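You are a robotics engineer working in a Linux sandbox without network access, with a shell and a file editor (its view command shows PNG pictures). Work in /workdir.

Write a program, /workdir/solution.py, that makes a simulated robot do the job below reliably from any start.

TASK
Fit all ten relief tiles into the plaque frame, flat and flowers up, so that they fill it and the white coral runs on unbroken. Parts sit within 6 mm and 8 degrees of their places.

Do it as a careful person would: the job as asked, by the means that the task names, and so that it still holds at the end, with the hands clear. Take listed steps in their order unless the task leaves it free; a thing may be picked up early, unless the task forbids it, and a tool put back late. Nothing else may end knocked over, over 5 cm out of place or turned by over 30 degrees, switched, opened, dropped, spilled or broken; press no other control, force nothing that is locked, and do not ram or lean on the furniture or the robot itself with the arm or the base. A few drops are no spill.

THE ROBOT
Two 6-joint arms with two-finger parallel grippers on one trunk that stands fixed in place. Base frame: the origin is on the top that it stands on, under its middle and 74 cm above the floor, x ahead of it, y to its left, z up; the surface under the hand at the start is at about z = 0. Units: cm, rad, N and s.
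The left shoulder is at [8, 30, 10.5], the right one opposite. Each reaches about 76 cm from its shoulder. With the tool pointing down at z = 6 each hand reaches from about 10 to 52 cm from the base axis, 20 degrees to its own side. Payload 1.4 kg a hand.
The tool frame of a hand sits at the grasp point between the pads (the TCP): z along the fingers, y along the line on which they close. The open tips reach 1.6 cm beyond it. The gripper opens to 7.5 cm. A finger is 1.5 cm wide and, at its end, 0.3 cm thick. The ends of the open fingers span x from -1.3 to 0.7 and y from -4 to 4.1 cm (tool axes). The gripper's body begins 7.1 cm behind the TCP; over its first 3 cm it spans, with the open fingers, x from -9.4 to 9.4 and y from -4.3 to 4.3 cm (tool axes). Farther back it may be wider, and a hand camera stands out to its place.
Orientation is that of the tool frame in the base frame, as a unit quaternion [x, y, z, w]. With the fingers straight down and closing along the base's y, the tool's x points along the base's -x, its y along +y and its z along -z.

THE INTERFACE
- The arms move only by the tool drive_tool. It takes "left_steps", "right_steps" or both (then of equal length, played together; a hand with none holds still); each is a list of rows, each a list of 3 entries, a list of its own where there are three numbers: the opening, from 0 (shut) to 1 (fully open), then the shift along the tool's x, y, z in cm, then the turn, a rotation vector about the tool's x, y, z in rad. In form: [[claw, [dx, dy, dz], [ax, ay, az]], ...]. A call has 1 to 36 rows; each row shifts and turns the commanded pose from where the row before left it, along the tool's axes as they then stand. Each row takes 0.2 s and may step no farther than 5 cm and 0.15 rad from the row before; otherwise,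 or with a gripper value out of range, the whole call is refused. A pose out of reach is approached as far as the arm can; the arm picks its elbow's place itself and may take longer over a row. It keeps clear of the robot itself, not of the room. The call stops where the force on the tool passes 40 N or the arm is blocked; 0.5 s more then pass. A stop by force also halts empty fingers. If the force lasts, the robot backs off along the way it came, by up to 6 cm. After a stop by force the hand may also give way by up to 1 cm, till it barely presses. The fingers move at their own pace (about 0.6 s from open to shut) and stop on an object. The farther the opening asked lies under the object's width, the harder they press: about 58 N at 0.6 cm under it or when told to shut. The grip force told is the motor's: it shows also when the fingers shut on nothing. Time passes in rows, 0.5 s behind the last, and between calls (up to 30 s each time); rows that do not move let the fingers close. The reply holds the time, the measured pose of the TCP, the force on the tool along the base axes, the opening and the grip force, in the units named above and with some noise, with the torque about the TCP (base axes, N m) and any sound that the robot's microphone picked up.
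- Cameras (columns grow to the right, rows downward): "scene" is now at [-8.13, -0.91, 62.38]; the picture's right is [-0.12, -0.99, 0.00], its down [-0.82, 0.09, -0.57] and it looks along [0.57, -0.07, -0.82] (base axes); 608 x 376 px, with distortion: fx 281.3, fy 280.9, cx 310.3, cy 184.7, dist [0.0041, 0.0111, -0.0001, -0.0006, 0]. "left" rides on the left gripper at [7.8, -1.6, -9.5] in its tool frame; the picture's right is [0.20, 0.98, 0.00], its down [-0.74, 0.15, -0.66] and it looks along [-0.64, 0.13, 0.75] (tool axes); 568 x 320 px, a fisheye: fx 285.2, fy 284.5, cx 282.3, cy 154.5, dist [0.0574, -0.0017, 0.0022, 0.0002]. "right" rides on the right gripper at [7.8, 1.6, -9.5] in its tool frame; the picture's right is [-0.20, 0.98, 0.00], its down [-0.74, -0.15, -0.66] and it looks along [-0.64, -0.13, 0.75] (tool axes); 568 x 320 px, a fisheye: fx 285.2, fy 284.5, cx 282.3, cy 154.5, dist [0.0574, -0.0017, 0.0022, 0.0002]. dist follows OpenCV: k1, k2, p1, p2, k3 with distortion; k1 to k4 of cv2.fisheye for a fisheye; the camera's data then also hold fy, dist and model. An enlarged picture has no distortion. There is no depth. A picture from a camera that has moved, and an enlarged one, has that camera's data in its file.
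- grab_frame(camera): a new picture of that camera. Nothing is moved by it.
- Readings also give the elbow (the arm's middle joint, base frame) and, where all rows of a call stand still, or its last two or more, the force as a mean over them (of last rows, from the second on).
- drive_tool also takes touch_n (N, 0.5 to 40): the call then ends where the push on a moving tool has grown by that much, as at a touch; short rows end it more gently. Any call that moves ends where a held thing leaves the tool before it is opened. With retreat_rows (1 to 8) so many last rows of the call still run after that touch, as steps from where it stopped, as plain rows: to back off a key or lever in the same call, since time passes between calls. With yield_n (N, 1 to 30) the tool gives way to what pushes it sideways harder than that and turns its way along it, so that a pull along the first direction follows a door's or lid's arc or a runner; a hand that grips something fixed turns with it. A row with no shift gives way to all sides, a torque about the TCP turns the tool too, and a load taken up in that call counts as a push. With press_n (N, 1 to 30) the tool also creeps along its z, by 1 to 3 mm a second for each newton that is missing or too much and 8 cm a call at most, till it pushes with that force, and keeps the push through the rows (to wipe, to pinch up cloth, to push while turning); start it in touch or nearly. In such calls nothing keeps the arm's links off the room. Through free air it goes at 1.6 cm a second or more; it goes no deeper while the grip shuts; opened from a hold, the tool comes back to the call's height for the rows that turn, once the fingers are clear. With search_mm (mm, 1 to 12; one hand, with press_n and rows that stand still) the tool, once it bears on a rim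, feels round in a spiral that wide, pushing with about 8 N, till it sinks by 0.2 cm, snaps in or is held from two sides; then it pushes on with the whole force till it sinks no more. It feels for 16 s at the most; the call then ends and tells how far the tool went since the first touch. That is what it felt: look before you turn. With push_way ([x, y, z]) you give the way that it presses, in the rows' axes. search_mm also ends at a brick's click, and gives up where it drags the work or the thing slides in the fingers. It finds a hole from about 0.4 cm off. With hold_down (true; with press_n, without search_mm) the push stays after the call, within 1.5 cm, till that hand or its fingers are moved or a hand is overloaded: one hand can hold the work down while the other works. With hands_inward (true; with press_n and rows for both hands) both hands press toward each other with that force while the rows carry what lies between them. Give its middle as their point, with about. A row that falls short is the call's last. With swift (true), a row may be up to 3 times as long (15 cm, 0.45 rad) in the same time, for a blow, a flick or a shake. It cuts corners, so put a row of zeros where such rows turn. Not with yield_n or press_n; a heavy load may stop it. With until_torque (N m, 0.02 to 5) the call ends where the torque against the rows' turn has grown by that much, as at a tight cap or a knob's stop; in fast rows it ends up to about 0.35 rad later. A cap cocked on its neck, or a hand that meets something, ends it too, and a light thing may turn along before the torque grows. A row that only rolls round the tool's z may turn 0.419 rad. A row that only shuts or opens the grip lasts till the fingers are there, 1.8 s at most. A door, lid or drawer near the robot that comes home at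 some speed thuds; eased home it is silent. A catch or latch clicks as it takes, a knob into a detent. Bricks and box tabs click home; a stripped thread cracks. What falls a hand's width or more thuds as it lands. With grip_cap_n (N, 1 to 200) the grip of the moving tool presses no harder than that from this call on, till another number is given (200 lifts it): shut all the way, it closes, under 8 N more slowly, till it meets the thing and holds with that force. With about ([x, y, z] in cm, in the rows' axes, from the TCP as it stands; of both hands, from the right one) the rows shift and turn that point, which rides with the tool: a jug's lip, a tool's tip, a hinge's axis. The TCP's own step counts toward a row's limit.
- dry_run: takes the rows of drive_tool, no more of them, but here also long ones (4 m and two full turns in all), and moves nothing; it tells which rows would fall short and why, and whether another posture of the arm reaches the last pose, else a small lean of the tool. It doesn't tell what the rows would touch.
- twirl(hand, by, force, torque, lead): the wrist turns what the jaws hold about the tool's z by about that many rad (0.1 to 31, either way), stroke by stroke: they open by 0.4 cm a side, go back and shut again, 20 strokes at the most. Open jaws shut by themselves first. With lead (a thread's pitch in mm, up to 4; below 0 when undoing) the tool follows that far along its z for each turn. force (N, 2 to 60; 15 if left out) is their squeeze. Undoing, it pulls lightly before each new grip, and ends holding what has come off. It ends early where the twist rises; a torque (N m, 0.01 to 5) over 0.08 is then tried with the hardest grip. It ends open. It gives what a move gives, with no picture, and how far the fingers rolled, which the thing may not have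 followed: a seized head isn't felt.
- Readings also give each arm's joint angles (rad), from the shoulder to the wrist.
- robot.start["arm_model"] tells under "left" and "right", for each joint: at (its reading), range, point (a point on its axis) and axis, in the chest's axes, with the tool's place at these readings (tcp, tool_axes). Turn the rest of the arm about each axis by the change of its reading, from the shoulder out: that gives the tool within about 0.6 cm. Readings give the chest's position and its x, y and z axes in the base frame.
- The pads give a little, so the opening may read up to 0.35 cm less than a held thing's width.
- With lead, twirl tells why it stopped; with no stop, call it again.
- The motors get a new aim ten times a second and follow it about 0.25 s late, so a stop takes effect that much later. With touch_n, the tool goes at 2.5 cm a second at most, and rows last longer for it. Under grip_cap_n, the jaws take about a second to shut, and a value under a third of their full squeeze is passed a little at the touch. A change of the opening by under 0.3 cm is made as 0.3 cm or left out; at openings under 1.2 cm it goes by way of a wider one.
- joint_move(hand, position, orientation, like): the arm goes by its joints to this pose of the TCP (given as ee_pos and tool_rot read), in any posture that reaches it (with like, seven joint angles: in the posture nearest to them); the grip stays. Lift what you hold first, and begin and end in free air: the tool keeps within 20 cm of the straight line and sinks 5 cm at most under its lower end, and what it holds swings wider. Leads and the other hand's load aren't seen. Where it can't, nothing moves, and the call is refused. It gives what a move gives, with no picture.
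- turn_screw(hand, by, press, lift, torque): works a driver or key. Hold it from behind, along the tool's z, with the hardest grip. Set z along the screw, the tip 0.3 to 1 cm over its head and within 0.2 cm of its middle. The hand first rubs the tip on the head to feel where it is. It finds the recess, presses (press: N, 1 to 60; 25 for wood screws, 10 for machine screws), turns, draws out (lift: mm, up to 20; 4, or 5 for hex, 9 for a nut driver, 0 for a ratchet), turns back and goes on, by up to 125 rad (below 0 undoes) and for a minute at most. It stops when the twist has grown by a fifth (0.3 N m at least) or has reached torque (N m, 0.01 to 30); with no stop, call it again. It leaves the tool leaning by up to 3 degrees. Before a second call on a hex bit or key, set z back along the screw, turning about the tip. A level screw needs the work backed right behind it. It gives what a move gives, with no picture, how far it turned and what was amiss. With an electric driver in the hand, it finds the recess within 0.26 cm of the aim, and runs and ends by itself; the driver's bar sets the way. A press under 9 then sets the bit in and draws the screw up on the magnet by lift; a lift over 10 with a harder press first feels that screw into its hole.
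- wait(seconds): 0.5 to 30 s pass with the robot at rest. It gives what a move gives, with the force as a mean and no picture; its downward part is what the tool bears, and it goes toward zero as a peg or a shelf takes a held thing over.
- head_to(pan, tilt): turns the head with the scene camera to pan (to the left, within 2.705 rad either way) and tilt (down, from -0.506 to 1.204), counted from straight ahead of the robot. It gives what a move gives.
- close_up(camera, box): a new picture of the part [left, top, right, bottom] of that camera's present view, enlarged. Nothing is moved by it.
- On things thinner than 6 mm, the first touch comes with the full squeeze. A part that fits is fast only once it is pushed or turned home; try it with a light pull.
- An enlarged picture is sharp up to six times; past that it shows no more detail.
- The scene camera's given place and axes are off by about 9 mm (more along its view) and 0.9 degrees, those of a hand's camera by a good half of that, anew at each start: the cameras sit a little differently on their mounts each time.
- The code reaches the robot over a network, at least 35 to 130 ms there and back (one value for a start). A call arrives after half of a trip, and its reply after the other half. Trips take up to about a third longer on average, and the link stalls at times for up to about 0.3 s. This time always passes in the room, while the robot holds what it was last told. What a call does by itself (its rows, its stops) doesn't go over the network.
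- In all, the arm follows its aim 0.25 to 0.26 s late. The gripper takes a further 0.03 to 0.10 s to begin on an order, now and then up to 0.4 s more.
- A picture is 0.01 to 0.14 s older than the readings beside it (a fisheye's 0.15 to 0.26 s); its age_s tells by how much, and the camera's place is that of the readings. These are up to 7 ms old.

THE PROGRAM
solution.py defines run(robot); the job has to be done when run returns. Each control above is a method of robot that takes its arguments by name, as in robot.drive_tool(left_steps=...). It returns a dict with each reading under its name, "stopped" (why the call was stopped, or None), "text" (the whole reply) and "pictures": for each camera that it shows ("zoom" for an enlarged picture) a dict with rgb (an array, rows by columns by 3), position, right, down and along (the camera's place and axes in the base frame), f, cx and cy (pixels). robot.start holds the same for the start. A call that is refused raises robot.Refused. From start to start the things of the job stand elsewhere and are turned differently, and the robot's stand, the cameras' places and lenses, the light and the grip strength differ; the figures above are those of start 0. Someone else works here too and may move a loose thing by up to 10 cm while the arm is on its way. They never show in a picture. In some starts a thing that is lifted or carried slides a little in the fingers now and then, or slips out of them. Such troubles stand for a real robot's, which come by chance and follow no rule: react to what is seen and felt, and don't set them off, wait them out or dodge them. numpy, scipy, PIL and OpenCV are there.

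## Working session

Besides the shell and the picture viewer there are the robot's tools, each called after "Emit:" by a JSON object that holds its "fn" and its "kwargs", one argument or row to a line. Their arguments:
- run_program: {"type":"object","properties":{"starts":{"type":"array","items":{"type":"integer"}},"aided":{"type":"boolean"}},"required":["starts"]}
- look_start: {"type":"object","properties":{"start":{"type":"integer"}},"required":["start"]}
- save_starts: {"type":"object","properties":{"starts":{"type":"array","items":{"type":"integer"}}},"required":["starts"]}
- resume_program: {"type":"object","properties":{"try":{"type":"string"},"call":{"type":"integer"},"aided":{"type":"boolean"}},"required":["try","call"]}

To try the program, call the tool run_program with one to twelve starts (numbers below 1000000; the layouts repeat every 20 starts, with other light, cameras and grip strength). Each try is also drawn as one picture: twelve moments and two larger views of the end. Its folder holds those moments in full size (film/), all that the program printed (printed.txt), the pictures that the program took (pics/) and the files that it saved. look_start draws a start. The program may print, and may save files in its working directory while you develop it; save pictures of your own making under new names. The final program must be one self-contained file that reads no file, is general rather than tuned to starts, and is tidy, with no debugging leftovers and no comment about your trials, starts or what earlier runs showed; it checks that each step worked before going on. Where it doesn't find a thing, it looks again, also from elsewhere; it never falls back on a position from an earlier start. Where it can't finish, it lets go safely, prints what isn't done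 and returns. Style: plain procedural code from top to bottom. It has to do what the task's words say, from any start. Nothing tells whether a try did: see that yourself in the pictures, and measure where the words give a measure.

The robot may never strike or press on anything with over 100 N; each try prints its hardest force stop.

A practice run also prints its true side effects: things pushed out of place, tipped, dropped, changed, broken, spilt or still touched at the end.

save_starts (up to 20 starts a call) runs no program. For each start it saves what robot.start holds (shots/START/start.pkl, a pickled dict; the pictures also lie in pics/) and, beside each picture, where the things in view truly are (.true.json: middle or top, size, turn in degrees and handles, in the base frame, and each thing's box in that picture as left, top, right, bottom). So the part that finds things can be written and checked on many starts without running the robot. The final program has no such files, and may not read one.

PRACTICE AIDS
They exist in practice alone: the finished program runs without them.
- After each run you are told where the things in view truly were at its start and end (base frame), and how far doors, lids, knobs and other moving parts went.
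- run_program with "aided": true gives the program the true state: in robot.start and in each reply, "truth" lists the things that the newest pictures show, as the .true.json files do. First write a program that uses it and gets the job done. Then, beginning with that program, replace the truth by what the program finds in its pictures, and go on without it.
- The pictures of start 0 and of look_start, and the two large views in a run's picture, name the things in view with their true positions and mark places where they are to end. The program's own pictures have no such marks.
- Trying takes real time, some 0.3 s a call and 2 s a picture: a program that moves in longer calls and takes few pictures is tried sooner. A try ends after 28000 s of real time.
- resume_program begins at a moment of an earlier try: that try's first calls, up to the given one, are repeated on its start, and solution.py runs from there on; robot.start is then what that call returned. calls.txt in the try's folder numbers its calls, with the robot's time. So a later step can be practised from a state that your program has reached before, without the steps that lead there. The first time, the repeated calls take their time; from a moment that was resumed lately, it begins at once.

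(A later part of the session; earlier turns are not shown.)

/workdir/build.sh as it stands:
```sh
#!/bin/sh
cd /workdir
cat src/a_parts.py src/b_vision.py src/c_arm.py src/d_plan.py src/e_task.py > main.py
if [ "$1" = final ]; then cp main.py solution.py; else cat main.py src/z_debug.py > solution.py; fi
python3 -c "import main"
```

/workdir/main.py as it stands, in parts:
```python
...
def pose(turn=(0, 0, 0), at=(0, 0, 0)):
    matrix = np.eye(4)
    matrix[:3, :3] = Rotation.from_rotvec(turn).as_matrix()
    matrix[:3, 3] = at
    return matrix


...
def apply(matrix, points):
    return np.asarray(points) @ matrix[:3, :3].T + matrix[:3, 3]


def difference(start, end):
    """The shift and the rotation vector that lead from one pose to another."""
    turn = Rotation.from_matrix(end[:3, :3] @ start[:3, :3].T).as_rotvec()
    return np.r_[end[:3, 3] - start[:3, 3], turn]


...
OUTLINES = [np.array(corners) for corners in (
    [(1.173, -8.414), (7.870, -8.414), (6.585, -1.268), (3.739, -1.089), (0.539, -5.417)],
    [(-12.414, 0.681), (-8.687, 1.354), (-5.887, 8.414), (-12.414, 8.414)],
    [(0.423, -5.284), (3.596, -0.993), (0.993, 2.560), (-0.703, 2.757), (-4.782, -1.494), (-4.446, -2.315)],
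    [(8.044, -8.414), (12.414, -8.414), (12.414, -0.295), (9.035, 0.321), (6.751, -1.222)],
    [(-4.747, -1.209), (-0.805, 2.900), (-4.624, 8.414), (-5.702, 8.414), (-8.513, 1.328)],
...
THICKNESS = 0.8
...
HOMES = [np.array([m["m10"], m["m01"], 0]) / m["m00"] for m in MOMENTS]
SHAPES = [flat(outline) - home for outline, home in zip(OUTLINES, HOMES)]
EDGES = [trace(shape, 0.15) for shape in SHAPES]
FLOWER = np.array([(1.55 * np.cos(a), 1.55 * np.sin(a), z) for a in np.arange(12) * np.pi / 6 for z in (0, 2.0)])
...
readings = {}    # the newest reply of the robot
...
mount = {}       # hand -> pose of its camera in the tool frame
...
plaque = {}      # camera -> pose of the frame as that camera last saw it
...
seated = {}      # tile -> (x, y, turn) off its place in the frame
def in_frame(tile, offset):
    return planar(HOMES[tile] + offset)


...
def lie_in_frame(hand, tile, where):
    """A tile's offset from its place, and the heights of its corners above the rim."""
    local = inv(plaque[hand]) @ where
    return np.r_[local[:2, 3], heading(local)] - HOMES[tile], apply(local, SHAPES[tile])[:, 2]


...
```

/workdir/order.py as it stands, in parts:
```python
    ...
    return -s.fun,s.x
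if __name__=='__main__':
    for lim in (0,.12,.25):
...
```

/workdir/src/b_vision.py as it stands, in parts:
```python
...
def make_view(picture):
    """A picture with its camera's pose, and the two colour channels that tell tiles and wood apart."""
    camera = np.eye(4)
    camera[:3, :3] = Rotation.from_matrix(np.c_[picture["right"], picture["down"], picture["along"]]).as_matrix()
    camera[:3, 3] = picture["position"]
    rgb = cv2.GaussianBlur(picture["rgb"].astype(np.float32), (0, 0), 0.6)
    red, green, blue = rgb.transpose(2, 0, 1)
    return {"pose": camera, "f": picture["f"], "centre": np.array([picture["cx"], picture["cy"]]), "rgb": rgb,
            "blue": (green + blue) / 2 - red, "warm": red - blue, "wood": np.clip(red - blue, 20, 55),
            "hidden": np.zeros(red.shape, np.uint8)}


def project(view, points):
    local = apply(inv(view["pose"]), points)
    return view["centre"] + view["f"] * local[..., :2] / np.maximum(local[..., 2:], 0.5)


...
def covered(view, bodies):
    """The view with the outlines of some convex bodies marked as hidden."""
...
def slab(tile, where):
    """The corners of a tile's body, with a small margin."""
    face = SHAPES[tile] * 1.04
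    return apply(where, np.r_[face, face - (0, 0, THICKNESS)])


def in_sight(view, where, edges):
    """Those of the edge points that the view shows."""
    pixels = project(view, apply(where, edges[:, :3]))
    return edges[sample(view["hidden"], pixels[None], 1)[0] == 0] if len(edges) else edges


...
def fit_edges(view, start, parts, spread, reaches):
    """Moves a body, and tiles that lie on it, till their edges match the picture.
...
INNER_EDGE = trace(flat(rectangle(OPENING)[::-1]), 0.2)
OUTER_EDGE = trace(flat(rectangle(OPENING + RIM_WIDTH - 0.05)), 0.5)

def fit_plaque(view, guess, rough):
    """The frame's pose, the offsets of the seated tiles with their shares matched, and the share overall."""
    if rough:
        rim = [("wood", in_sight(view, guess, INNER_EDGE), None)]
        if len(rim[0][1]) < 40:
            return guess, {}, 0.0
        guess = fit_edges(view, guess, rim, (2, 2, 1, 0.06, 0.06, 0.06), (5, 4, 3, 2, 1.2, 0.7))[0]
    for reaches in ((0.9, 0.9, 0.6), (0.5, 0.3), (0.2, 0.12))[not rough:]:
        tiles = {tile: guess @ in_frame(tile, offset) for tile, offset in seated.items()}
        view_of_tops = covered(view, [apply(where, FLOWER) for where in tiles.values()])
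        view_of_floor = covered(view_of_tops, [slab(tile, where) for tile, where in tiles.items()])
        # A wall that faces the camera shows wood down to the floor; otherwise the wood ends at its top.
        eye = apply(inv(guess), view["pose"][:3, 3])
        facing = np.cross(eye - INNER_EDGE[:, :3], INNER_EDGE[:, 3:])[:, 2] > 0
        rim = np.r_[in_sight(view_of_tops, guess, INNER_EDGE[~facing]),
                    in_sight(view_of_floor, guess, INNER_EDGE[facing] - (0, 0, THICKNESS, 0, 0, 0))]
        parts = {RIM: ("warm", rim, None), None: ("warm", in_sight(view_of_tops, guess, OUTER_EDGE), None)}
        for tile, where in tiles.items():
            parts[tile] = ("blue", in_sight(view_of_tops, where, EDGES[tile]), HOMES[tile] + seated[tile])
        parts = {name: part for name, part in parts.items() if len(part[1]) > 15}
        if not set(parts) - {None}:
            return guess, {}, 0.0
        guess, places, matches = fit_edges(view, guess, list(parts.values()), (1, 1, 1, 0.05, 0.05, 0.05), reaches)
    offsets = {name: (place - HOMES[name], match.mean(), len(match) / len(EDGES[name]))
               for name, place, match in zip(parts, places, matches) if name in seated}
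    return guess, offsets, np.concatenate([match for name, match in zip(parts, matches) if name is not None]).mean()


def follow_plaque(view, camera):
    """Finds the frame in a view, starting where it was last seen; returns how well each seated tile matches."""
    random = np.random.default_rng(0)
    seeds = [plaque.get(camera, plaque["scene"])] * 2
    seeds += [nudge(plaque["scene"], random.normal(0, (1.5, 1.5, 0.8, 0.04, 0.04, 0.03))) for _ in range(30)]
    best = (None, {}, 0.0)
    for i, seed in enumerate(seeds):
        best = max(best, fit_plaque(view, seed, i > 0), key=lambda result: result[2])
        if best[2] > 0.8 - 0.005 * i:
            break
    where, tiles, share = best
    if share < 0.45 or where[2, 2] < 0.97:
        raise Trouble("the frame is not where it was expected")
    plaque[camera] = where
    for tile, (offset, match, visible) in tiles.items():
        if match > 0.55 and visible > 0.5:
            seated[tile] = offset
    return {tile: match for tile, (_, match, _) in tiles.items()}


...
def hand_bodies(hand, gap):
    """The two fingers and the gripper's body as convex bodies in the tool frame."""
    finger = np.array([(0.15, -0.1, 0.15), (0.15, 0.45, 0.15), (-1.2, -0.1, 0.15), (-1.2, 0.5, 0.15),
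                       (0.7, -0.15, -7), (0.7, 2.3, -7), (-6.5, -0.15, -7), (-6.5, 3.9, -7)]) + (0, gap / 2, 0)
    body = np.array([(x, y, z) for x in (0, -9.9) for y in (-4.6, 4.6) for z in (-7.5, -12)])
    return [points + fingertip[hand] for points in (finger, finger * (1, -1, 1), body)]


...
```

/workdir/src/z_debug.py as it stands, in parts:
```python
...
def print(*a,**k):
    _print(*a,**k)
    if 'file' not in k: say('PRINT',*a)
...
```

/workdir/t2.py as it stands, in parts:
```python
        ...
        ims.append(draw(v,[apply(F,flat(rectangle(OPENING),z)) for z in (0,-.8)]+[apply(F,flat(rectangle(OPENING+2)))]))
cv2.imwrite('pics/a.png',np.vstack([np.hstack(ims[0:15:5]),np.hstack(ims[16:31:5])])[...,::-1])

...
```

Emit:
{"fn": "run_program", "kwargs": {
  "starts": [1,2]
}}

```text
start 1: the program ran to its end; ended at 288 s after 239 calls; force stops 0; side effects: none; picture: runs/009_start1/film.png
truly, at the start (base frame, cm): plaque frame middle [35.0, 6.0, 1.2], turned -90.0 degrees; relief tile middle [19.8, 46.9, 2.4], turned 109.0 degrees; relief tile middle [23.8, 29.1, 2.2], turned -114.0 degrees; relief tile middle [37.0, 35.0, 2.4], turned -65.0 degrees; relief tile middle [39.7, 48.7, 2.1], turned -144.0 degrees; relief tile middle [55.1, 25.7, 2.0], turned 102.0 degrees; relief tile middle [22.2, -17.5, 2.2], turned 43.0 degrees; relief tile middle [24.4, -40.0, 2.1], turned 3.0 degrees; relief tile middle [34.2, -27.2, 2.4], turned -130.0 degrees; relief tile middle [56.1, -16.6, 1.7], turned 41.0 degrees; relief tile middle [49.2, -40.5, 1.7], turned 54.0 degrees; second tile board middle [35.7, -25.1, 0.5], turned -87.0 degrees; tile board middle [36.0, 36.0, 0.5], turned -90.0 degrees
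truly, at the end (base frame, cm): plaque frame middle [35.0, 6.0, 1.2], turned -90.0 degrees; relief tile middle [19.8, 46.9, 2.4], turned 109.0 degrees; relief tile middle [39.6, 15.1, 2.4], turned -90.0 degrees; relief tile middle [37.0, 35.0, 2.4], turned -65.0 degrees; relief tile middle [39.7, 48.7, 2.1], turned -144.0 degrees; relief tile middle [55.1, 25.7, 2.0], turned 102.0 degrees; relief tile middle [22.2, -17.5, 2.2], turned 43.0 degrees; relief tile middle [24.4, -40.0, 2.1], turned 3.0 degrees; relief tile middle [31.0, 14.1, 3.1], turned -90.0 degrees; relief tile middle [56.1, -16.6, 1.7], turned 41.0 degrees; relief tile middle [49.2, -40.5, 1.7], turned 54.0 degrees
Tile 1: the tile has been moved.
Tile 7: the tile does not go in.
Not in place: [1, 7, 5, 4, 8, 2, 0, 9, 6, 3]

start 2: the program ran to its end; ended at 696 s after 474 calls; force stops 0; side effects: none; picture: runs/009_start2/film.png
truly, at the start (base frame, cm): plaque frame middle [30.0, 16.0, 1.2], turned -90.0 degrees; relief tile middle [17.1, 57.2, 2.4], turned -104.0 degrees; relief tile middle [18.8, 39.1, 2.2], turned -114.0 degrees; relief tile middle [32.0, 45.0, 2.4], turned -65.0 degrees; relief tile middle [48.0, 58.4, 1.9], turned -144.0 degrees; relief tile middle [49.8, 30.0, 1.4], turned -98.0 degrees; relief tile middle [18.0, -5.7, 2.2], turned 40.0 degrees; relief tile middle [24.0, -30.8, 1.4], turned 97.0 degrees; relief tile middle [29.4, -16.0, 2.4], turned -133.0 degrees; relief tile middle [51.7, -1.9, 1.4], turned -38.0 degrees; relief tile middle [47.1, -23.6, 2.2], turned -86.0 degrees; tile board middle [31.0, 46.0, 0.5], turned -90.0 degrees; second tile board middle [31.0, -14.0, 0.5], turned -90.0 degrees
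truly, at the end (base frame, cm): plaque frame middle [30.0, 16.0, 1.2], turned -90.0 degrees; relief tile middle [25.2, 12.1, 2.6], turned -91.0 degrees; relief tile middle [34.5, 25.2, 2.4], turned -90.0 degrees; relief tile middle [28.8, 16.7, 2.6], turned -90.0 degrees; relief tile middle [48.0, 58.4, 1.9], turned -144.0 degrees; relief tile middle [33.6, 20.8, 2.6], turned -90.0 degrees; relief tile middle [24.5, 20.1, 2.4], turned -90.0 degrees; relief tile middle [24.0, -30.8, 1.4], turned 97.0 degrees; relief tile middle [26.4, 24.6, 2.6], turned -90.0 degrees; relief tile middle [35.5, 15.5, 2.6], turned -90.0 degrees; relief tile middle [47.1, -23.6, 2.2], turned -86.0 degrees
Tile 4: stopped in row 7 (left hand): the held thing left the tool; the commanded pose is now the measured one.
Tile 8: the frame is not where it was expected.
Tile 0: the frame is not where it was expected.
Tile 0: the tile is not where it was seen.
Tile 5: the frame is not where it was expected.
Tile 5: the frame is not where it was expected.
Tile 5: the frame is not where it was expected.
Tile 5: the frame is not where it was expected.
Tile 5: the frame is not where it was expected.
Tile 5: the frame is not where it was expected.
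Tile 5: the frame is not where it was expected.
Tile 5: the frame is not where it was expected.
Tile 5: the frame is not where it was expected.
Tile 5: the frame is not where it was expected.
Tile 5: the frame is not where it was expected.
Tile 5: the frame is not where it was expected.
Tile 5: the frame is not where it was expected.
Tile 5: the frame is not where it was expected.
Tile 5: the frame is not where it was expected.
Tile 5: the frame is not where it was expected.
Tile 5: the frame is not where it was expected.
Tile 5: the frame is not where it was expected.
Not in place: [5, 2, 0, 9, 6, 3]
```

```bash
cd /workdir && cut -c1-210 runs/009_start1/log.txt | head -130
```

```text
   4.5 c4   tips 2 [ 0.54 -0.21  1.13]
   7.6 c6   tips 3 [ 0.5  -0.13  1.11]
  10.6 c8   tips 4 [ 0.52 -0.16  1.08]
  10.6 c8 tip left [ 0.52 -0.16  1.11]
  14.2 c11   tips 6 [ 0.61 -0.05  1.39]
  16.0 c13   tips 7 [ 0.56 -0.03  1.37]
  20.6 c15   tips 8 [ 0.47 -0.09  1.41]
  20.6 c15 tip right [ 0.56 -0.05  1.39]
  27.6 c21   plaque p10 scene 0.96/1 [34.91  7.02  2.51] [ 0.83  0.17 -0.09] 
  27.6 c22   identify p11 [ 24.61 -37.89] 0.96 6 [ 25.06 -38.74   0.68  10.15   2.8 ]
  27.6 c23   identify p12 [ 49.2  -38.87] 0.90 9 [ 50.7  -40.08   0.1    7.21  53.88]
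  27.6 c24   identify p13 [ 35.05 -25.72] 0.86 7 [  35.36  -26.      0.73    0.89 -129.87]
  27.6 c25   identify p14 [ 22.79 -16.88] 0.75 5 [ 22.99 -16.92   1.68   0.54  42.21]
  27.6 c26   identify p15 [ 54.78 -15.2 ] 0.98 8 [ 55.67 -15.2    1.     8.57  41.62]
  27.6 c27   identify p16 [55.36 26.96] 0.97 4 [ 55.51  26.71   1.89   7.36 101.85]
  27.6 c28   identify p17 [25.28 31.27] 0.96 1 [  24.62   30.6     2.4     0.16 -114.52]
  27.6 c29   identify p18 [38.09 36.84] 0.90 2 [ 37.87  36.51   1.66   0.6  -65.57]
  27.6 c30   identify p19 [20.81 49.94] 0.86 0 [ 20.49  48.71   2.21   0.69 108.56]
  27.6 c31   identify p20 [40.59 50.75] 0.96 3 [  39.83   49.94    2.24   11.32 -143.81]
  27.6 c37 survey [0, 1, 2, 3, 4, 5, 6, 7, 8, 9] [] [] [ 34.91   7.02   2.51   0.85 -90.09]
  27.6 c37 choose 1 ['left', 'right'] 0 cost 0.04 left lean 0 q [-0.18 -0.24  2.39  1.    0.   -1.29] None tile [  24.62   30.6     2.4     0.16 -114.52]
  27.6 c37 choose 1 ['left', 'right'] 0 cost 0.04 left lean 0 q [-0.18 -0.24  2.39  1.    0.   -1.29] None tile [  24.62   30.6     2.4     0.16 -114.52]
  53.3 c40   sight 1 p23 share 0.98/1 [  23.48   29.92    1.96    4.49 -113.48] in tips [-1.14 -1.38  8.24] F [0.6, 0.9, 0.8]
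  53.3 c40 choose 1 ['left'] 0 cost 0.09 left lean 0 q [-0.23 -0.19  2.37  1.03  0.   -1.23] None tile [  23.48   29.92    1.96    4.49 -113.48]
  55.4 c42   identify p24 [23.48 29.92] 0.95 1 [  27.33   37.66    1.89    4.76 -113.22]
  55.4 c42   sight 1 p24 share 0.96/17 [  27.33   37.66    1.89    4.76 -113.22] in tips [6.44 4.71 3.15] F [0.8, 0.1, 0.8]
  55.4 c42 PRINT Tile 1: the tile has been moved.
  57.1 c43 choose 1 ['left', 'right'] 0 cost 0.04 left lean 0 q [ 0.15 -0.04  2.24  1.02  0.02 -1.6 ] None tile [  27.33   37.66    1.89    4.76 -113.22]
  57.1 c43 choose 1 ['left', 'right'] 0 cost 0.04 left lean 0 q [ 0.15 -0.04  2.24  1.02  0.02 -1.6 ] None tile [  27.33   37.66    1.89    4.76 -113.22]
  58.6 c45   sight 1 p25 share 0.97/1 [  27.06   36.76    1.88    4.51 -113.  ] in tips [-1.66  0.51  7.8 ] F [-0.6, -0.3, -0.4]
  58.6 c45 choose 1 ['left'] 0 cost 0.05 left lean 0 q [ 0.12 -0.05  2.26  1.02  0.   -1.57] None tile [  27.06   36.76    1.88    4.51 -113.  ]
  60.4 c47   sight 1 p26 share 0.94/1 [  27.39   36.77    1.92    4.48 -112.87] in tips [-0.9   0.16  3.36] F [0.0, -0.1, 1.7]
  62.1 c49   sight 1 p27 share 0.94/1 [  27.62   36.8     1.93    4.35 -112.89] in tips [-0.49  0.14  0.31] F [0.1, -0.6, 1.0]
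  63.1 c51   sight 1 p28 share 0.97/1 [  27.62   36.86    1.94    4.42 -112.67] in tips [-0.7   0.08  0.21] F [-1.1, -0.5, -0.3]
  68.9 c54   held 1 p29 share 0.89/1 moved [ 0.1  -0.14 -0.11 -0.03  0.12  0.16] gap 2.73 24.7 F [-1.2, -0.7, -2.7]
  68.9 c54 seat 1 left [-0.43  0.54  1.48  1.13  0.01 -0.61]
  71.5 c56   held 1 p30 share 0.97/1 moved [-0.02  0.01  0.01  0.53  0.17  0.12] gap 2.73 24.8 F [2.8, -1.5, -0.1]
  71.5 c56   plaque p30 left 0.96/2 [34.48  6.82  2.61] [1.73 4.72 0.71] 
  71.5 c56     lie 1 off [-0.03  0.08 -1.16] z 5.73..6.40 entry [ 0.22 -0.22  0.  ] clear -0.05 of 0.30
  73.6 c58   held 1 p31 share 0.96/1 moved [-0.   -0.    0.01  0.05  0.1   0.06] gap 2.73 24.7 F [0.1, -0.3, 0.6]
  73.6 c58   plaque p31 left 0.82/1 [34.94  6.8   2.92] [2.56 5.49 0.21] 
  73.6 c58     lie 1 off [-0.1  -0.83  0.45] z 2.38..2.52 entry [ 0.22 -0.22  0.  ] clear -0.05 of 0.30
  75.1 c60   held 1 p32 share 0.96/1 moved [-0.    0.   -0.01 -0.1  -0.14 -0.06] gap 2.73 25.6 F [-1.0, 1.2, -0.5]
  75.1 c60   plaque p32 left 0.79/4 [35.08  6.67  2.85] [2.25 6.49 0.26] 
  75.1 c60     lie 1 off [ 0.16 -0.47  0.28] z 1.19..1.35 entry [ 0.22 -0.22  0.  ] clear 0.22 of 0.30
  78.0 c62   held 1 p33 share 0.97/1 moved [-0.01 -0.    0.02 -0.14 -0.3  -0.07] gap 2.73 24.8 F [-0.7, 0.4, -0.6]
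  78.0 c62   plaque p33 left 0.92/1 [35.    6.62  2.86] [1.76 4.97 0.73] 
  78.0 c62     lie 1 off [ 0.27 -0.02 -0.38] z 0.27..0.53 entry [ 0.22 -0.22  0.  ] clear 0.08 of 0.30
  80.8 c64   held 1 p34 share 0.96/1 moved [ 0.01  0.01 -0.03 -0.26 -0.04 -0.06] gap 2.73 25.3 F [-1.8, 0.5, 1.3]
  80.8 c64   plaque p34 left 0.92/1 [34.95  6.61  2.75] [1.9  4.9  0.58] 
  80.8 c64     lie 1 off [ 0.26 -0.08  0.07] z -0.13..-0.03 entry [ 0.22 -0.22  0.  ] clear 0.16 of 0.30
  82.1 c66   held 1 p35 share 0.96/1 moved [ 0.03  0.01 -0.03  0.42  0.05 -0.  ] gap 2.73 24.3 F [-0.8, -0.3, -0.1]
  82.1 c66   plaque p35 left 0.92/1 [35.03  6.68  2.78] [1.86 4.88 0.7 ] 
  82.1 c66     lie 1 off [ 0.08 -0.01  0.14] z -0.03..0.01 entry [ 0.22 -0.22  0.  ] clear 0.08 of 0.30
  83.3 c68   held 1 p36 share 0.95/1 moved [ 0.03  0.   -0.03  0.37  0.15  0.15] gap 2.73 25.0 F [-2.6, -0.1, 0.8]
  83.3 c68   plaque p36 left 0.92/1 [35.08  6.68  2.77] [1.89 4.92 0.69] 
  83.3 c68     lie 1 off [ 0.01 -0.02 -0.04] z -0.03..0.09 entry [ 0.22 -0.22  0.  ] clear 0.08 of 0.30
  84.6 c70   held 1 p37 share 0.96/1 moved [-0.    0.    0.   -0.02 -0.13 -0.06] gap 2.73 25.4 F [1.7, -1.4, 1.3]
  84.6 c70   plaque p37 left 0.93/1 [35.05  6.63  2.77] [1.94 4.77 0.64] 
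  84.6 c70     lie 1 off [ 0.01 -0.02  0.06] z -0.03..0.08 entry [ 0.22 -0.22  0.  ] clear 0.08 of 0.30
  87.6 c73   plaque p38 left 0.83/1 [34.97  6.79  3.04] [2.77 5.4  0.06] 
  87.6 c73     lie 1 off [ 0.04 -0.29  0.33] z -0.40..-0.21 entry [ 0.22 -0.22  0.  ] clear 0.10 of 0.30
  87.6 c73 SEATED 1 1:[ 0.12 -0.37  0.33]
  89.0 c74 choose 7 ['left', 'right'] 0 cost 2.52 right lean -15 q [-0.17  0.16  2.15  0.84  0.29 -1.57] None tile [  35.36  -26.      0.73    0.89 -129.87]
  98.0 c79 choose 7 ['left', 'right'] 91 cost 1.20 right lean 0 q [-0.01  0.19  2.03  0.92  0.02 -1.38] [ 14.5  12.    1.3   0.  -60. ] tile [  35.36  -26.      0.73    0.89 -129.87]
 108.0 c81   sight 7 p40 share 0.80/1 [  34.72  -26.54    1.68    1.62 -129.2 ] in tips [-1.22 -0.69  6.84] F [2.0, 0.2, 0.5]
 108.0 c81 choose 7 ['right'] 91 cost 1.21 right lean 0 q [-0.04  0.15  2.04  0.94  0.03 -1.34] [ 14.5  12.    1.3   0.  -60. ] tile [  34.72  -26.54    1.68    1.62 -129.2 ]
 109.9 c83   sight 7 p41 share 0.84/1 [  34.72  -26.73    1.76    1.66 -129.51] in tips [-0.97  0.23  3.47] F [1.4, 1.0, 0.8]
 111.6 c85   sight 7 p42 share 0.80/1 [  34.7   -26.74    1.78    1.34 -129.4 ] in tips [-0.74  0.08  0.39] F [-0.5, 0.3, 3.4]
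 117.2 c88   held 7 p43 share 0.78/1 moved [ 0.04  0.    0.12 -0.06 -0.48 -0.02] gap 2.69 24.4 F [0.7, 0.3, -2.7]
 121.4 c90   held 7 p44 share 0.79/1 moved [-0.   -0.   -0.   -0.51  0.31 -0.  ] gap 2.69 24.6 F [-0.7, -1.6, -0.5]
 126.3 c92   STOP right stopped in row 14 (right hand): the force on the tool changed by as much as was asked; the commanded pose now lies on the row's line, as far along as the tool got [-0.08  0.05  3.56  0.0
 129.7 c95   sight 7 p45 share 0.85/1 [ 14.39  12.1    1.21   2.5  -59.59] in tips [-0.68  0.1   3.42] F [0.6, -0.4, -0.9]
 129.7 c95 SETDOWN
 131.3 c96 choose 7 ['left', 'right'] 0 cost 0.07 left lean 5 q [-1.03 -0.13  2.34  0.92  0.06  0.86] None tile [ 14.39  12.1    1.21   2.5  -59.59]
 131.3 c96 choose 7 ['left', 'right'] 0 cost 0.07 left lean 5 q [-1.03 -0.13  2.34  0.92  0.06  0.86] None tile [ 14.39  12.1    1.21   2.5  -59.59]
 152.8 c101   identify p46 [14.39 12.1 ] 0.89 7 [ 15.32  13.88   1.07   4.55 -59.64]
 152.8 c101   sight 7 p46 share 0.89/17 [ 15.32  13.88   1.07   4.55 -59.64] in tips [-1.2   1.89  8.16] F [-0.3, 1.7, -1.2]
 152.8 c101 choose 7 ['left'] 0 cost 0.10 left lean 5 q [-0.92 -0.13  2.35  0.93  0.04  0.75] None tile [ 15.32  13.88   1.07   4.55 -59.64]
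 154.9 c103   sight 7 p47 share 0.86/1 [ 15.36  13.43   1.07   4.75 -59.35] in tips [-0.7  -0.46  3.4 ] F [-0.4, -0.3, 0.3]
 156.0 c105   sight 7 p48 share 0.87/1 [ 15.36  13.42   1.11   4.48 -59.33] in tips [-0.66 -0.01  3.25] F [-1.3, 1.1, -1.3]
 157.6 c107   sight 7 p49 share 0.80/1 [ 15.4   13.25   1.12   4.59 -59.58] in tips [-0.93 -0.05  0.56] F [0.9, 0.7, 1.2]
 158.6 c109   sight 7 p50 share 0.80/1 [ 15.51  13.27   1.17   4.63 -59.45] in tips [-1.04 -0.04  0.38] F [-0.4, 2.0, 1.6]
 159.7 c111   sight 7 p51 share 0.82/1 [ 15.54  13.27   1.15   4.64 -59.32] in tips [-1.01 -0.01  0.38] F [-1.8, 1.3, -0.2]
 165.5 c114   held 7 p52 share 0.83/1 moved [-0.19 -0.08 -0.01  0.16  0.18 -0.3 ] gap 2.69 24.0 F [0.1, 0.1, -2.8]
 165.5 c114 seat 7 left [-0.51  0.27  1.81  1.08 -0.02 -0.19]
 167.7 c116   held 7 p53 share 0.79/1 moved [-0.05 -0.02  0.17 -1.01 -1.84 -2.96] gap 2.69 24.8 F [-3.8, 1.1, -1.9]
 167.7 c116   plaque p53 left 0.81/1 [34.5   7.15  2.77] [1.22 3.95 0.78] 1:0.73
 167.7 c116     lie 7 off [0.48 0.21 2.58] z 5.31..5.48 entry [ 0.45 -0.08  0.  ] clear -0.32 of 0.00
 169.6 c118   held 7 p54 share 0.80/1 moved [ 0.01  0.    0.01  0.24  0.03 -0.14] gap 2.69 24.7 F [-0.4, -0.1, 0.2]
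 169.6 c118   plaque p54 left 0.81/2 [34.67  7.05  2.02] [2.14 4.8  0.79] 1:0.84
 169.6 c118     lie 7 off [ 0.27 -0.56  0.03] z 3.25..3.41 entry [ 0.45 -0.08  0.  ] clear -0.48 of 0.00
 171.2 c120   held 7 p55 share 0.81/1 moved [-0.01 -0.    0.03  0.48 -0.4  -0.07] gap 2.69 24.8 F [-0.9, -0.6, 0.1]
 171.2 c120   plaque p55 left 0.77/7 [34.82  6.92  2.05] [2.27 4.84 0.7 ] 1:0.84
 171.2 c120     lie 7 off [ 0.47 -0.43 -0.2 ] z 0.95..1.11 entry [ 0.45 -0.08  0.  ] clear -0.35 of 0.00
 172.7 c122   held 7 p56 share 0.80/1 moved [ 0.01  0.   -0.03 -0.48  0.36 -0.01] gap 2.69 25.0 F [-2.4, 2.7, -2.0]
 172.7 c122   plaque p56 left 0.78/5 [34.83  6.95  2.08] [2.38 4.7  0.75] 1:0.87
 172.7 c122     lie 7 off [ 0.56 -0.17 -0.35] z 1.02..1.03 entry [ 0.45 -0.08  0.  ] clear -0.10 of 0.00
 175.7 c124   held 7 p57 share 0.79/1 moved [ 0.05 -0.01 -0.04  0.54  2.21 -0.29] gap 2.69 25.2 F [-2.1, 1.9, -0.8]
 175.7 c124   plaque p57 left 0.77/7 [34.94  7.01  2.06] [2.38 4.89 0.86] 1:0.84
 175.7 c124     lie 7 off [ 0.64 -0.34 -0.16] z 0.39..0.80 entry [ 0.45 -0.08  0.  ] clear -0.26 of 0.00
 177.2 c126   held 7 p58 share 0.79/1 moved [-0.    0.    0.01  0.1  -0.13  0.02] gap 2.69 25.5 F [2.1, -1.2, -0.7]
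 177.2 c126   plaque p58 left 0.76/9 [34.89  7.03  2.05] [2.3  4.85 0.85] 1:0.85
 177.2 c126     lie 7 off [ 0.65 -0.18 -0.08] z 1.07..1.14 entry [ 0.45 -0.08  0.  ] clear -0.10 of 0.00
 178.7 c128   held 7 p59 share 0.77/1 moved [ 0.   -0.   -0.01 -0.11  0.11 -0.01] gap 2.69 25.5 F [2.5, -0.8, 0.2]
 178.7 c128   plaque p59 left 0.78/5 [34.91  7.03  2.04] [2.2  4.62 0.93] 1:0.85
 178.7 c128     lie 7 off [ 0.64 -0.19 -0.14] z 1.10..1.22 entry [ 0.45 -0.08  0.  ] clear -0.11 of 0.00
 180.0 c130   held 7 p60 share 0.77/1 moved [ 0.    0.   -0.   -0.18  0.08  0.03] gap 2.69 25.3 F [1.1, -0.8, -1.4]
 180.0 c130   plaque p60 left 0.78/5 [34.93  7.06  2.01] [2.14 4.47 0.98] 1:0.87
 180.0 c130     lie 7 off [ 0.63 -0.22 -0.17] z 1.15..1.18 entry [ 0.45 -0.08  0.  ] clear -0.14 of 0.00
 181.4 c132   held 7 p61 share 0.78/1 moved [-0.   -0.    0.01  0.17 -0.06  0.  ] gap 2.69 25.1 F [-2.2, 0.9, -1.3]
 181.4 c132   plaque p61 left 0.78/5 [34.94  7.08  1.98] [2.19 4.69 0.99] 1:0.86
 181.4 c132     lie 7 off [ 0.64 -0.19 -0.16] z 1.11..1.16 entry [ 0.45 -0.08  0.  ] clear -0.11 of 0.00
 182.9 c134   held 7 p62 share 0.77/1 moved [-0.01 -0.    0.02  0.29 -0.23 -0.03] gap 2.69 24.6 F [-0.7, -0.1, -0.6]
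 182.9 c134   plaque p62 left 0.78/5 [34.93  7.05  2.02] [2.18 4.66 0.98] 1:0.87
 182.9 c134     lie 7 off [ 0.63 -0.05  0.03] z 0.95..1.01 entry [ 0.45 -0.08  0.  ] clear 0.01 of 0.00
 184.2 c136   held 7 p63 share 0.78/1 moved [ 0.    0.    0.   -0.06  0.03 -0.02] gap 2.69 24.9 F [-0.6, 0.7, -2.5]
 184.2 c136   plaque p63 left 0.78/5 [34.84  6.93  2.05] [2.25 4.68 0.7 ] 1:0.88
 184.2 c136     lie 7 off [ 0.58 -0.16  0.15] z 0.97..1.00 entry [ 0.45 -0.08  0.  ] clear -0.09 of 0.00
 187.2 c138   held 7 p64 share 0.80/1 moved [ 0.02 -0.   -0.02  0.15  1.05 -0.13] gap 2.69 25.0 F [-1.6, 0.0, -0.8]
 187.2 c138   plaque p64 left 0.76/9 [34.97  7.06  1.99] [2.36 4.94 0.88] 1:0.84
 187.2 c138     lie 7 off [ 0.73 -0.35  0.09] z 0.54..0.71 entry [ 0.45 -0.08  0.  ] clear -0.27 of 0.00
 188.7 c140   held 7 p65 share 0.79/1 moved [-0.   -0.    0.01  0.1  -0.12  0.03] gap 2.69 25.1 F [0.9, -1.7, -2.2]
 188.7 c140   plaque p65 left 0.76/9 [34.96  7.06  2.02] [2.22 4.73 0.92] 1:0.87
 188.7 c140     lie 7 off [ 0.62 -0.09 -0.27] z 0.91..0.97 entry [ 0.45 -0.08  0.  ] clear -0.01 of 0.00
 191.8 c142   held 7 p66 share 0.80/1 moved [ 0.03 -0.01  0.    0.54  2.17 -0.27] gap 2.69 24.7 F [-0.8, 0.0, 1.6]
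 191.8 c142   plaque p66 left 0.76/9 [34.98  7.06  1.94] [2.17 4.66 1.01] 1:0.88
 191.8 c142     lie 7 off [ 0.45 -0.36 -0.19] z 0.42..0.83 entry [ 0.45 -0.08  0.  ] clear -0.28 of 0.00
 193.4 c144   held 7 p67 share 0.77/1 moved [ 0.   -0.   -0.01 -0.08  0.07  0.02] gap 2.69 24.6 F [2.3, -1.9, -0.9]
 193.4 c144   plaque p67 left 0.75/12 [34.91  7.06  1.93] [2.13 4.48 0.96] 1:0.90
```

```bash
cd /workdir && cat > show.py <<'E'
import sys,pickle,cv2,numpy as np,glob
def load(run): return pickle.load(open(glob.glob(f'runs/{run}*/keep.pkl')[0] if '/' not in run else run,'rb'))
def image(k): return cv2.imdecode(k['jpg'],1)
if __name__=='__main__':
    K=load(sys.argv[1]);z=float(sys.argv[2]);ims=[]
    for a in sys.argv[3:]:
        k=K[int(a.rstrip('n'))-1];im=image(k)[:400,:,::-1];im=cv2.resize(im,None,fx=z,fy=z,interpolation=cv2.INTER_CUBIC)
        if not a.endswith('n'):
            for p in k['draw']: cv2.polylines(im,[np.round(np.clip((p+.5)*z-.5,-9000,9000)*16).astype(np.int32)],True,(0,0,255),1,cv2.LINE_AA,4)
        cv2.putText(im,a,(5,18),0,.6,(255,255,255),2);c=np.zeros((int(400*z)+1,int(608*z)+1,3),np.uint8);c[:im.shape[0],:im.shape[1]]=im;ims.append(c)
    n=max(1,int(1850/ims[0].shape[1]));n=min(n,len(ims))
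    while len(ims)%n: ims.append(ims[0]*0)
    cv2.imwrite('pics/a.png',np.vstack([np.hstack(ims[i:i+n]) for i in range(0,len(ims),n)]))
E
python3 show.py 009_start1 1.5 32 38 53 56
```

```text
(no output)
```

View /workdir/pics/a.png

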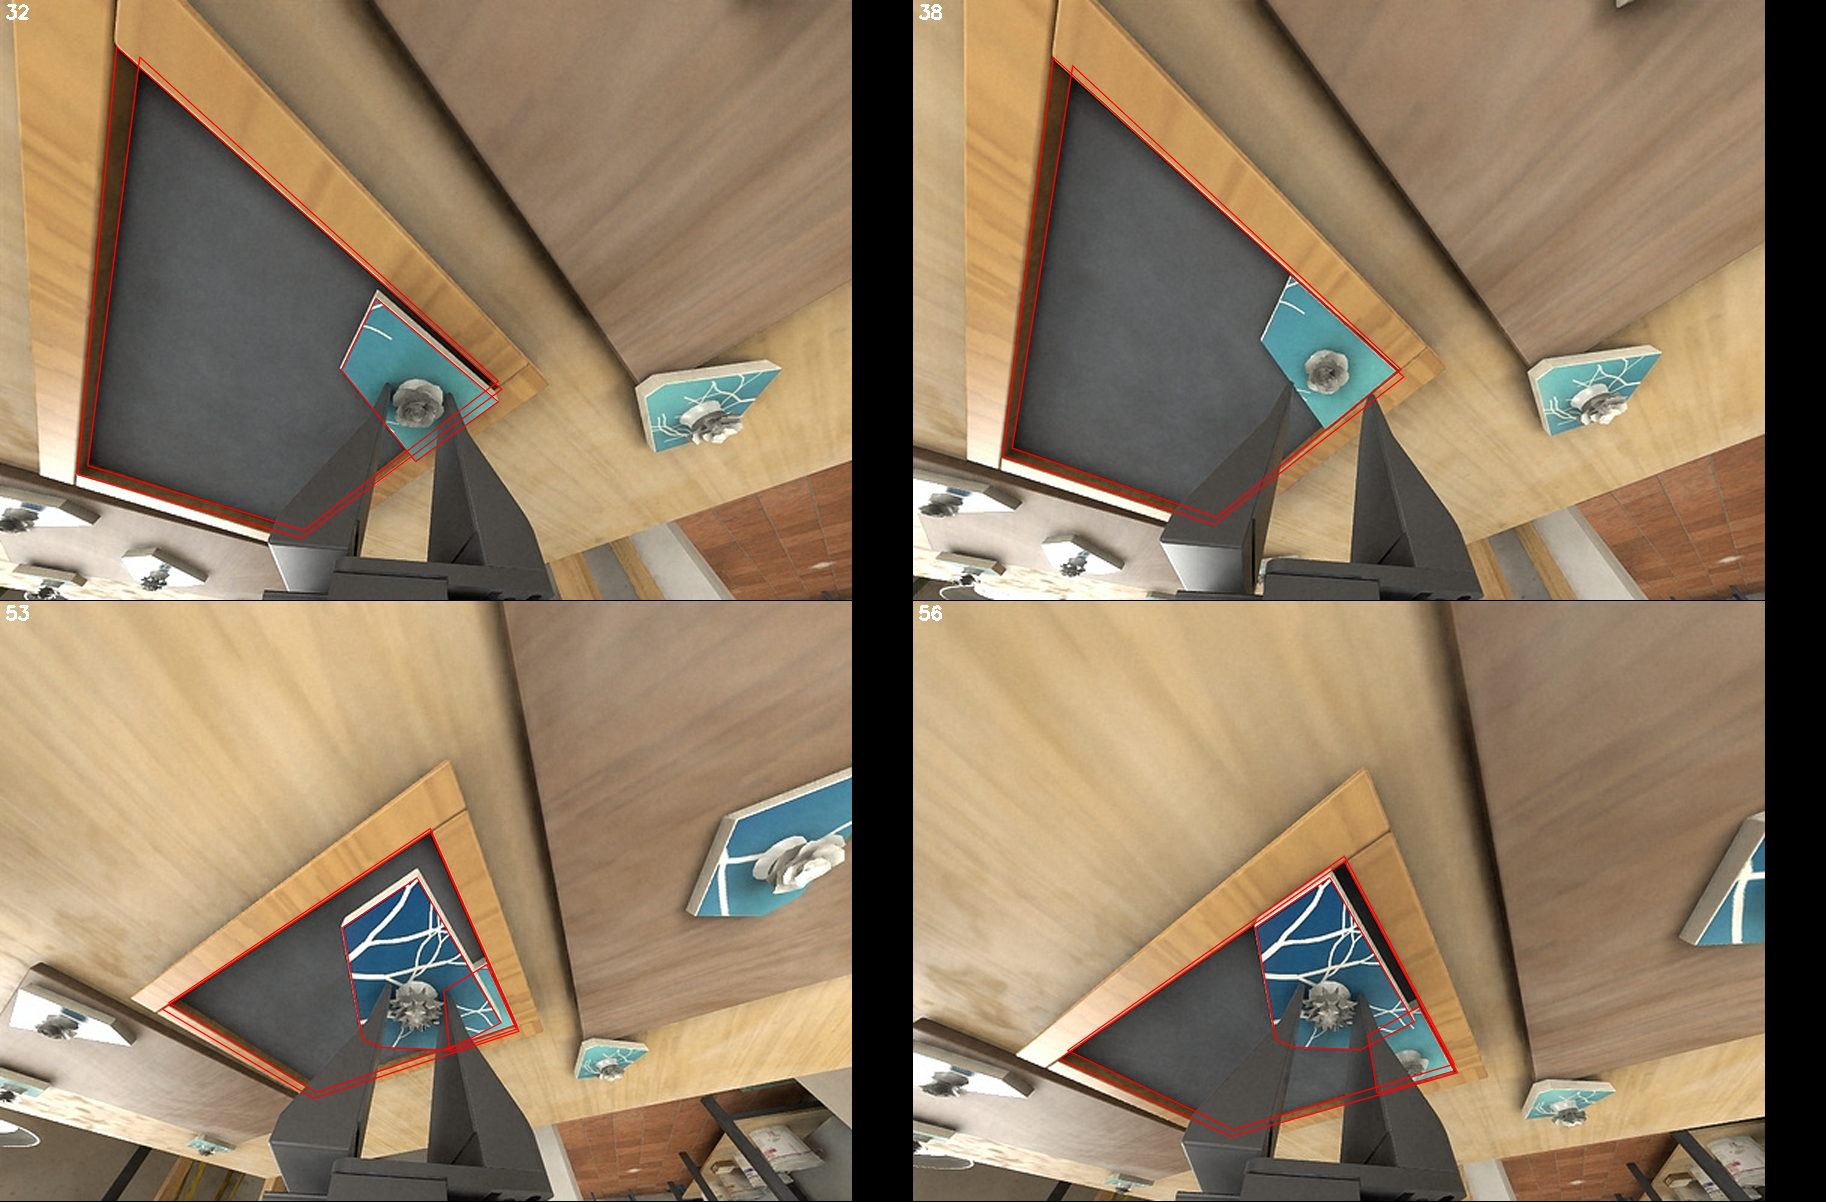

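```bash
cd /workdir && python3 - <<'E'
s=open('src/b_vision.py').read()
s=s.replace('''"warm": red - blue, "wood": np.clip(red - blue, 20, 55),
            "hidden": np.zeros(red.shape, np.uint8)}''','''"warm": np.maximum(red - blue, 0),
            "wood": 200 * np.maximum(red - blue, 0) / (red + blue + 20), "hidden": np.zeros(red.shape, np.uint8)}''')
i=s.index('def fit_plaque');j=s.index('def follow_plaque')
s=s[:i]+'''def plaque_parts(view, frame):
    """The edges of the frame and of the seated tiles that the view should show."""
    tiles = {tile: frame @ in_frame(tile, offset) for tile, offset in seated.items()}
    view = covered(view, [apply(where, FLOWER) for where in tiles.values()])
    # A bare wall that faces the camera shows wood down to the floor; elsewhere the wood ends at its top.
    eye = apply(inv(frame), view["pose"][:3, 3])
    bare = np.cross(eye - INNER_EDGE[:, :3], INNER_EDGE[:, 3:])[:, 2] > 0
    for tile in seated:
        bare &= [cv2.pointPolygonTest(OUTLINES[tile].astype(np.float32), tuple(point), True) < -0.3
                 for point in INNER_EDGE[:, :2]]
    view_of_floor = covered(view, [slab(tile, where) for tile, where in tiles.items()])
    parts = {"top": ("warm", in_sight(view, frame, INNER_EDGE[~bare]), None),
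             "floor": ("wood", in_sight(view_of_floor, frame, INNER_EDGE[bare] - (0, 0, THICKNESS, 0, 0, 0)), None),
             "outer": ("warm", in_sight(view, frame, OUTER_EDGE), None)}
    for tile, where in tiles.items():
        parts[tile] = ("blue", in_sight(view, where, EDGES[tile]), HOMES[tile] + seated[tile])
    return {name: part for name, part in parts.items() if len(part[1]) > 8}


def fit_plaque(view, frame, rough):
    """The frame's pose, each seated tile's (offset, share matched, share in view), and the share overall."""
    for reaches in ((5, 4, 3), (2.5, 1.8, 1.2), (0.9, 0.7), (0.5, 0.3), (0.2, 0.12))[0 if rough else 3:]:
        parts = plaque_parts(view, frame)
        if reaches[0] > 1:
            parts = {name: ("wood", *part[1:]) for name, part in parts.items() if name in ("top", "floor")}
        if sum(len(part[1]) for name, part in parts.items() if name != "outer") < 50:
            return frame, {}, 0.0
        frame, places, matches = fit_edges(view, frame, list(parts.values()), (1.5, 1.5, 1, 0.06, 0.06, 0.06), reaches)
    tiles = {name: (place - HOMES[name], match.mean(), len(match) / len(EDGES[name]))
             for name, place, match in zip(parts, places, matches) if name in seated}
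    return frame, tiles, np.concatenate(matches).mean()


'''+s[j:]
open('src/b_vision.py','w').write(s)
E
./build.sh
cat > off.py <<'E'
import main,pickle,sys,re,glob
from main import *
from show import load,image
np.set_printoptions(precision=2,suppress=True,linewidth=200)
def restore(k,keep=()):
    st=pickle.loads(k['state'])
    for n,v in st.items():
        if n not in keep: getattr(main,n).clear();getattr(main,n).update(v)
    return make_view(dict(k['pic'],rgb=image(k)))
def handview(k,h,keep=()):
    v=restore(k,keep);tool=v['pose']@inv(mount[h])
    return covered(v,[apply(tool,b) for b in hand_bodies(h,readings[h+'_finger_gap'])]),tool
def draw(v,items,z=1.5):
    im=np.ascontiguousarray(v['rgb'].astype(np.uint8))[:400];im=cv2.resize(im,None,fx=z,fy=z,interpolation=cv2.INTER_CUBIC)
    for p in items: cv2.polylines(im,[np.round(np.clip((project(v,p)+.5)*z-.5,-9000,9000)*16).astype(np.int32)],True,(255,0,0),1,cv2.LINE_AA,4)
    return im[...,::-1]
def events(run):
    for l in open(glob.glob(f'runs/{run}*/log.txt')[0]): yield l.split()[2:],l
E
cat > t4.py <<'E'
from off import *
run=sys.argv[1];K=load(run);lo,hi=int(sys.argv[2]),int(sys.argv[3]);held={}
for w,l in events(run):
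    if not w: continue
    if w[0]=='held': held[int(w[2][1:])]=int(w[1])
    if w[0]=='seat': h=w[2]
    if w[0]=='plaque' and w[2]!='scene':
        i=int(w[1][1:]);h=w[2]
        if not lo<=i<=hi or i not in held: continue
        v,tool=handview(K[i-1],h,('plaque',) if 'scene' in plaque else ());t=held[i]
        uv=K[i-1]['draw'][0];Km=np.array([[v['f'],0,v['centre'][0]],[0,v['f'],v['centre'][1]],[0,0,1]])
        _,r,p=cv2.solvePnP(SHAPES[t],uv,Km,None,flags=cv2.SOLVEPNP_SQPNP);W=v['pose']@pose(r.ravel(),p.ravel())
        v=covered(v,[slab(t,W),apply(W,FLOWER)]);m=follow_plaque(v,h);F=plaque[h]
        parts=plaque_parts(v,F);ms=fit_edges(v,F,list(parts.values()),[1e-4]*6,[.1])[2]
        o,z=lie_in_frame(h,t,W)
        print(i,t,F[:3,3],np.degrees(difference(pose((0,0,-np.pi/2)),F)[3:]),' '.join('%s:%d/%.2f'%(n,len(x),x.mean()) for n,x in zip(parts,ms)),'off',o*[1,1,57],'z %.2f %.2f'%(z.min(),z.max()),*[seated[k] for k in seated if k in m][:2])
E
python3 t4.py 009_start1 30 66
```

```text
30 1 [34.48  6.82  2.58] [1.92 4.57 0.74] top:85/0.96 floor:213/0.81 outer:132/0.25 off [-0.04  0.1  -1.19] z 5.72 6.39
31 1 [34.93  6.78  2.85] [2.58 5.64 0.38] top:85/0.87 floor:205/0.75 outer:144/0.25 off [-0.12 -0.81  0.29] z 2.44 2.60
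32 1 [34.86  6.62  2.76] [2.07 4.81 0.59] top:85/0.92 floor:210/0.79 outer:135/0.12 off [ 0.14 -0.16 -0.08] z 1.24 1.34
33 1 [35.02  6.63  2.84] [1.92 4.9  0.79] top:85/0.95 floor:210/0.72 outer:125/0.11 off [ 0.29 -0.03 -0.46] z 0.27 0.51
34 1 [32.15  6.77  3.33] [3.29 4.76 0.71] top:42/0.95 floor:122/0.58 outer:65/0.37 off [ 0.5   2.78 -0.12] z -0.76 -0.52
35 1 [35.03  6.68  2.74] [1.98 4.74 0.74] top:45/0.82 floor:206/0.79 outer:107/0.14 off [ 0.08 -0.    0.09] z -0.04 0.03
36 1 [35.08  6.67  2.74] [2.03 4.94 0.58] top:45/0.88 floor:206/0.79 outer:109/0.14 off [-0.01 -0.05  0.06] z -0.03 0.11
37 1 [35.08  6.65  2.74] [2.11 4.81 0.66] top:44/0.95 floor:207/0.76 outer:108/0.14 off [ 0.02 -0.04  0.03] z -0.04 0.08
53 7 [34.55  7.18  2.11] [2.54 4.71 0.96] top:221/0.92 floor:98/0.73 outer:153/0.40 1:67/0.86 off [0.34 0.08 2.38] z 5.66 5.92 [ 0.04 -0.29  0.01]
54 7 [34.68  7.03  1.95] [2.15 4.7  0.76] top:193/0.90 floor:91/0.76 outer:148/0.35 1:65/0.78 off [ 0.26 -0.58  0.06] z 3.33 3.48 [ 0.04 -0.29  0.01]
55 7 [34.71  6.9   3.  ] [-1.73  5.01  0.37] top:195/0.75 floor:90/0.64 outer:140/0.50 1:62/0.90 off [ 0.55 -0.31  0.29] z 0.45 0.84 [ 0.04 -0.29  0.01]
56 7 [34.73  6.92  2.99] [-1.79  4.9   0.43] top:196/0.74 floor:90/0.64 outer:141/0.47 1:62/0.87 off [ 0.63 -0.08  0.15] z 0.41 0.98 [ 0.04 -0.29  0.01]
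57 7 [34.84  6.99  2.96] [-1.82  4.88  0.55] top:196/0.74 floor:88/0.63 outer:139/0.49 1:62/0.84 off [ 0.7  -0.24  0.33] z -0.17 0.77 [ 0.04 -0.29  0.01]
58 7 [34.78  7.02  2.98] [-1.82  4.92  0.57] top:196/0.78 floor:89/0.64 outer:143/0.44 1:63/0.86 off [ 0.74 -0.05  0.38] z 0.45 1.05 [ 0.04 -0.29  0.01]
59 7 [34.9   7.03  2.  ] [2.35 4.94 0.81] top:196/0.79 floor:87/0.84 outer:148/0.31 1:64/0.82 off [ 0.64 -0.2  -0.02] z 1.12 1.19 [ 0.04 -0.29  0.01]
60 7 [34.93  7.05  1.94] [2.16 4.5  0.89] top:196/0.81 floor:88/0.75 outer:148/0.32 1:64/0.81 off [ 0.62 -0.25 -0.08] z 1.22 1.25 [ 0.04 -0.29  0.01]
61 7 [34.95  7.07  1.92] [2.19 4.71 0.97] top:196/0.83 floor:88/0.77 outer:148/0.32 1:64/0.78 off [ 0.64 -0.21 -0.13] z 1.17 1.23 [ 0.04 -0.29  0.01]
62 7 [34.92  7.05  1.96] [2.27 4.98 0.85] top:197/0.78 floor:87/0.88 outer:148/0.32 1:64/0.79 off [ 0.63 -0.06  0.16] z 0.95 1.05 [ 0.04 -0.29  0.01]
63 7 [34.7   6.91  2.95] [-1.86  4.95  0.31] top:196/0.75 floor:90/0.65 outer:143/0.47 1:61/0.84 off [ 0.66 -0.04  0.72] z 0.38 0.92 [ 0.04 -0.29  0.01]
64 7 [34.83  7.04  2.93] [-1.56  5.02  0.58] top:196/0.73 floor:89/0.63 outer:141/0.45 1:63/0.88 off [ 0.79 -0.2   0.57] z -0.11 0.56 [ 0.04 -0.29  0.01]
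65 7 [34.83  7.05  2.93] [-1.8   4.93  0.57] top:197/0.74 floor:90/0.63 outer:144/0.48 1:63/0.87 off [0.69 0.03 0.25] z 0.30 0.86 [ 0.04 -0.29  0.01]
66 7 [34.8   7.05  2.88] [-1.52  5.19  0.58] top:196/0.72 floor:89/0.64 outer:141/0.47 1:62/0.91 off [ 0.52 -0.19  0.43] z -0.23 0.58 [ 0.04 -0.29  0.01]
```

```bash
cd /workdir && cat > t5.py <<'E'
from off import *
K=load('009_start1');ims=[]
for i,(x,y) in ((56,(50,90)),(32,(0,130))):
    v=restore(K[i-1]);a=[v['rgb'][...,::-1],np.repeat(v['warm'][...,None]*1.8,3,2),np.repeat(v['wood'][...,None]*2.5,3,2)]
    ims.append(np.hstack([cv2.resize(np.clip(b,0,255).astype(np.uint8)[y:y+270,x:x+300],None,fx=2.1,fy=2.1,interpolation=cv2.INTER_CUBIC) for b in a]))
cv2.imwrite('pics/a.png',np.vstack(ims))
E
python3 t5.py
```

```text
(no output)
```

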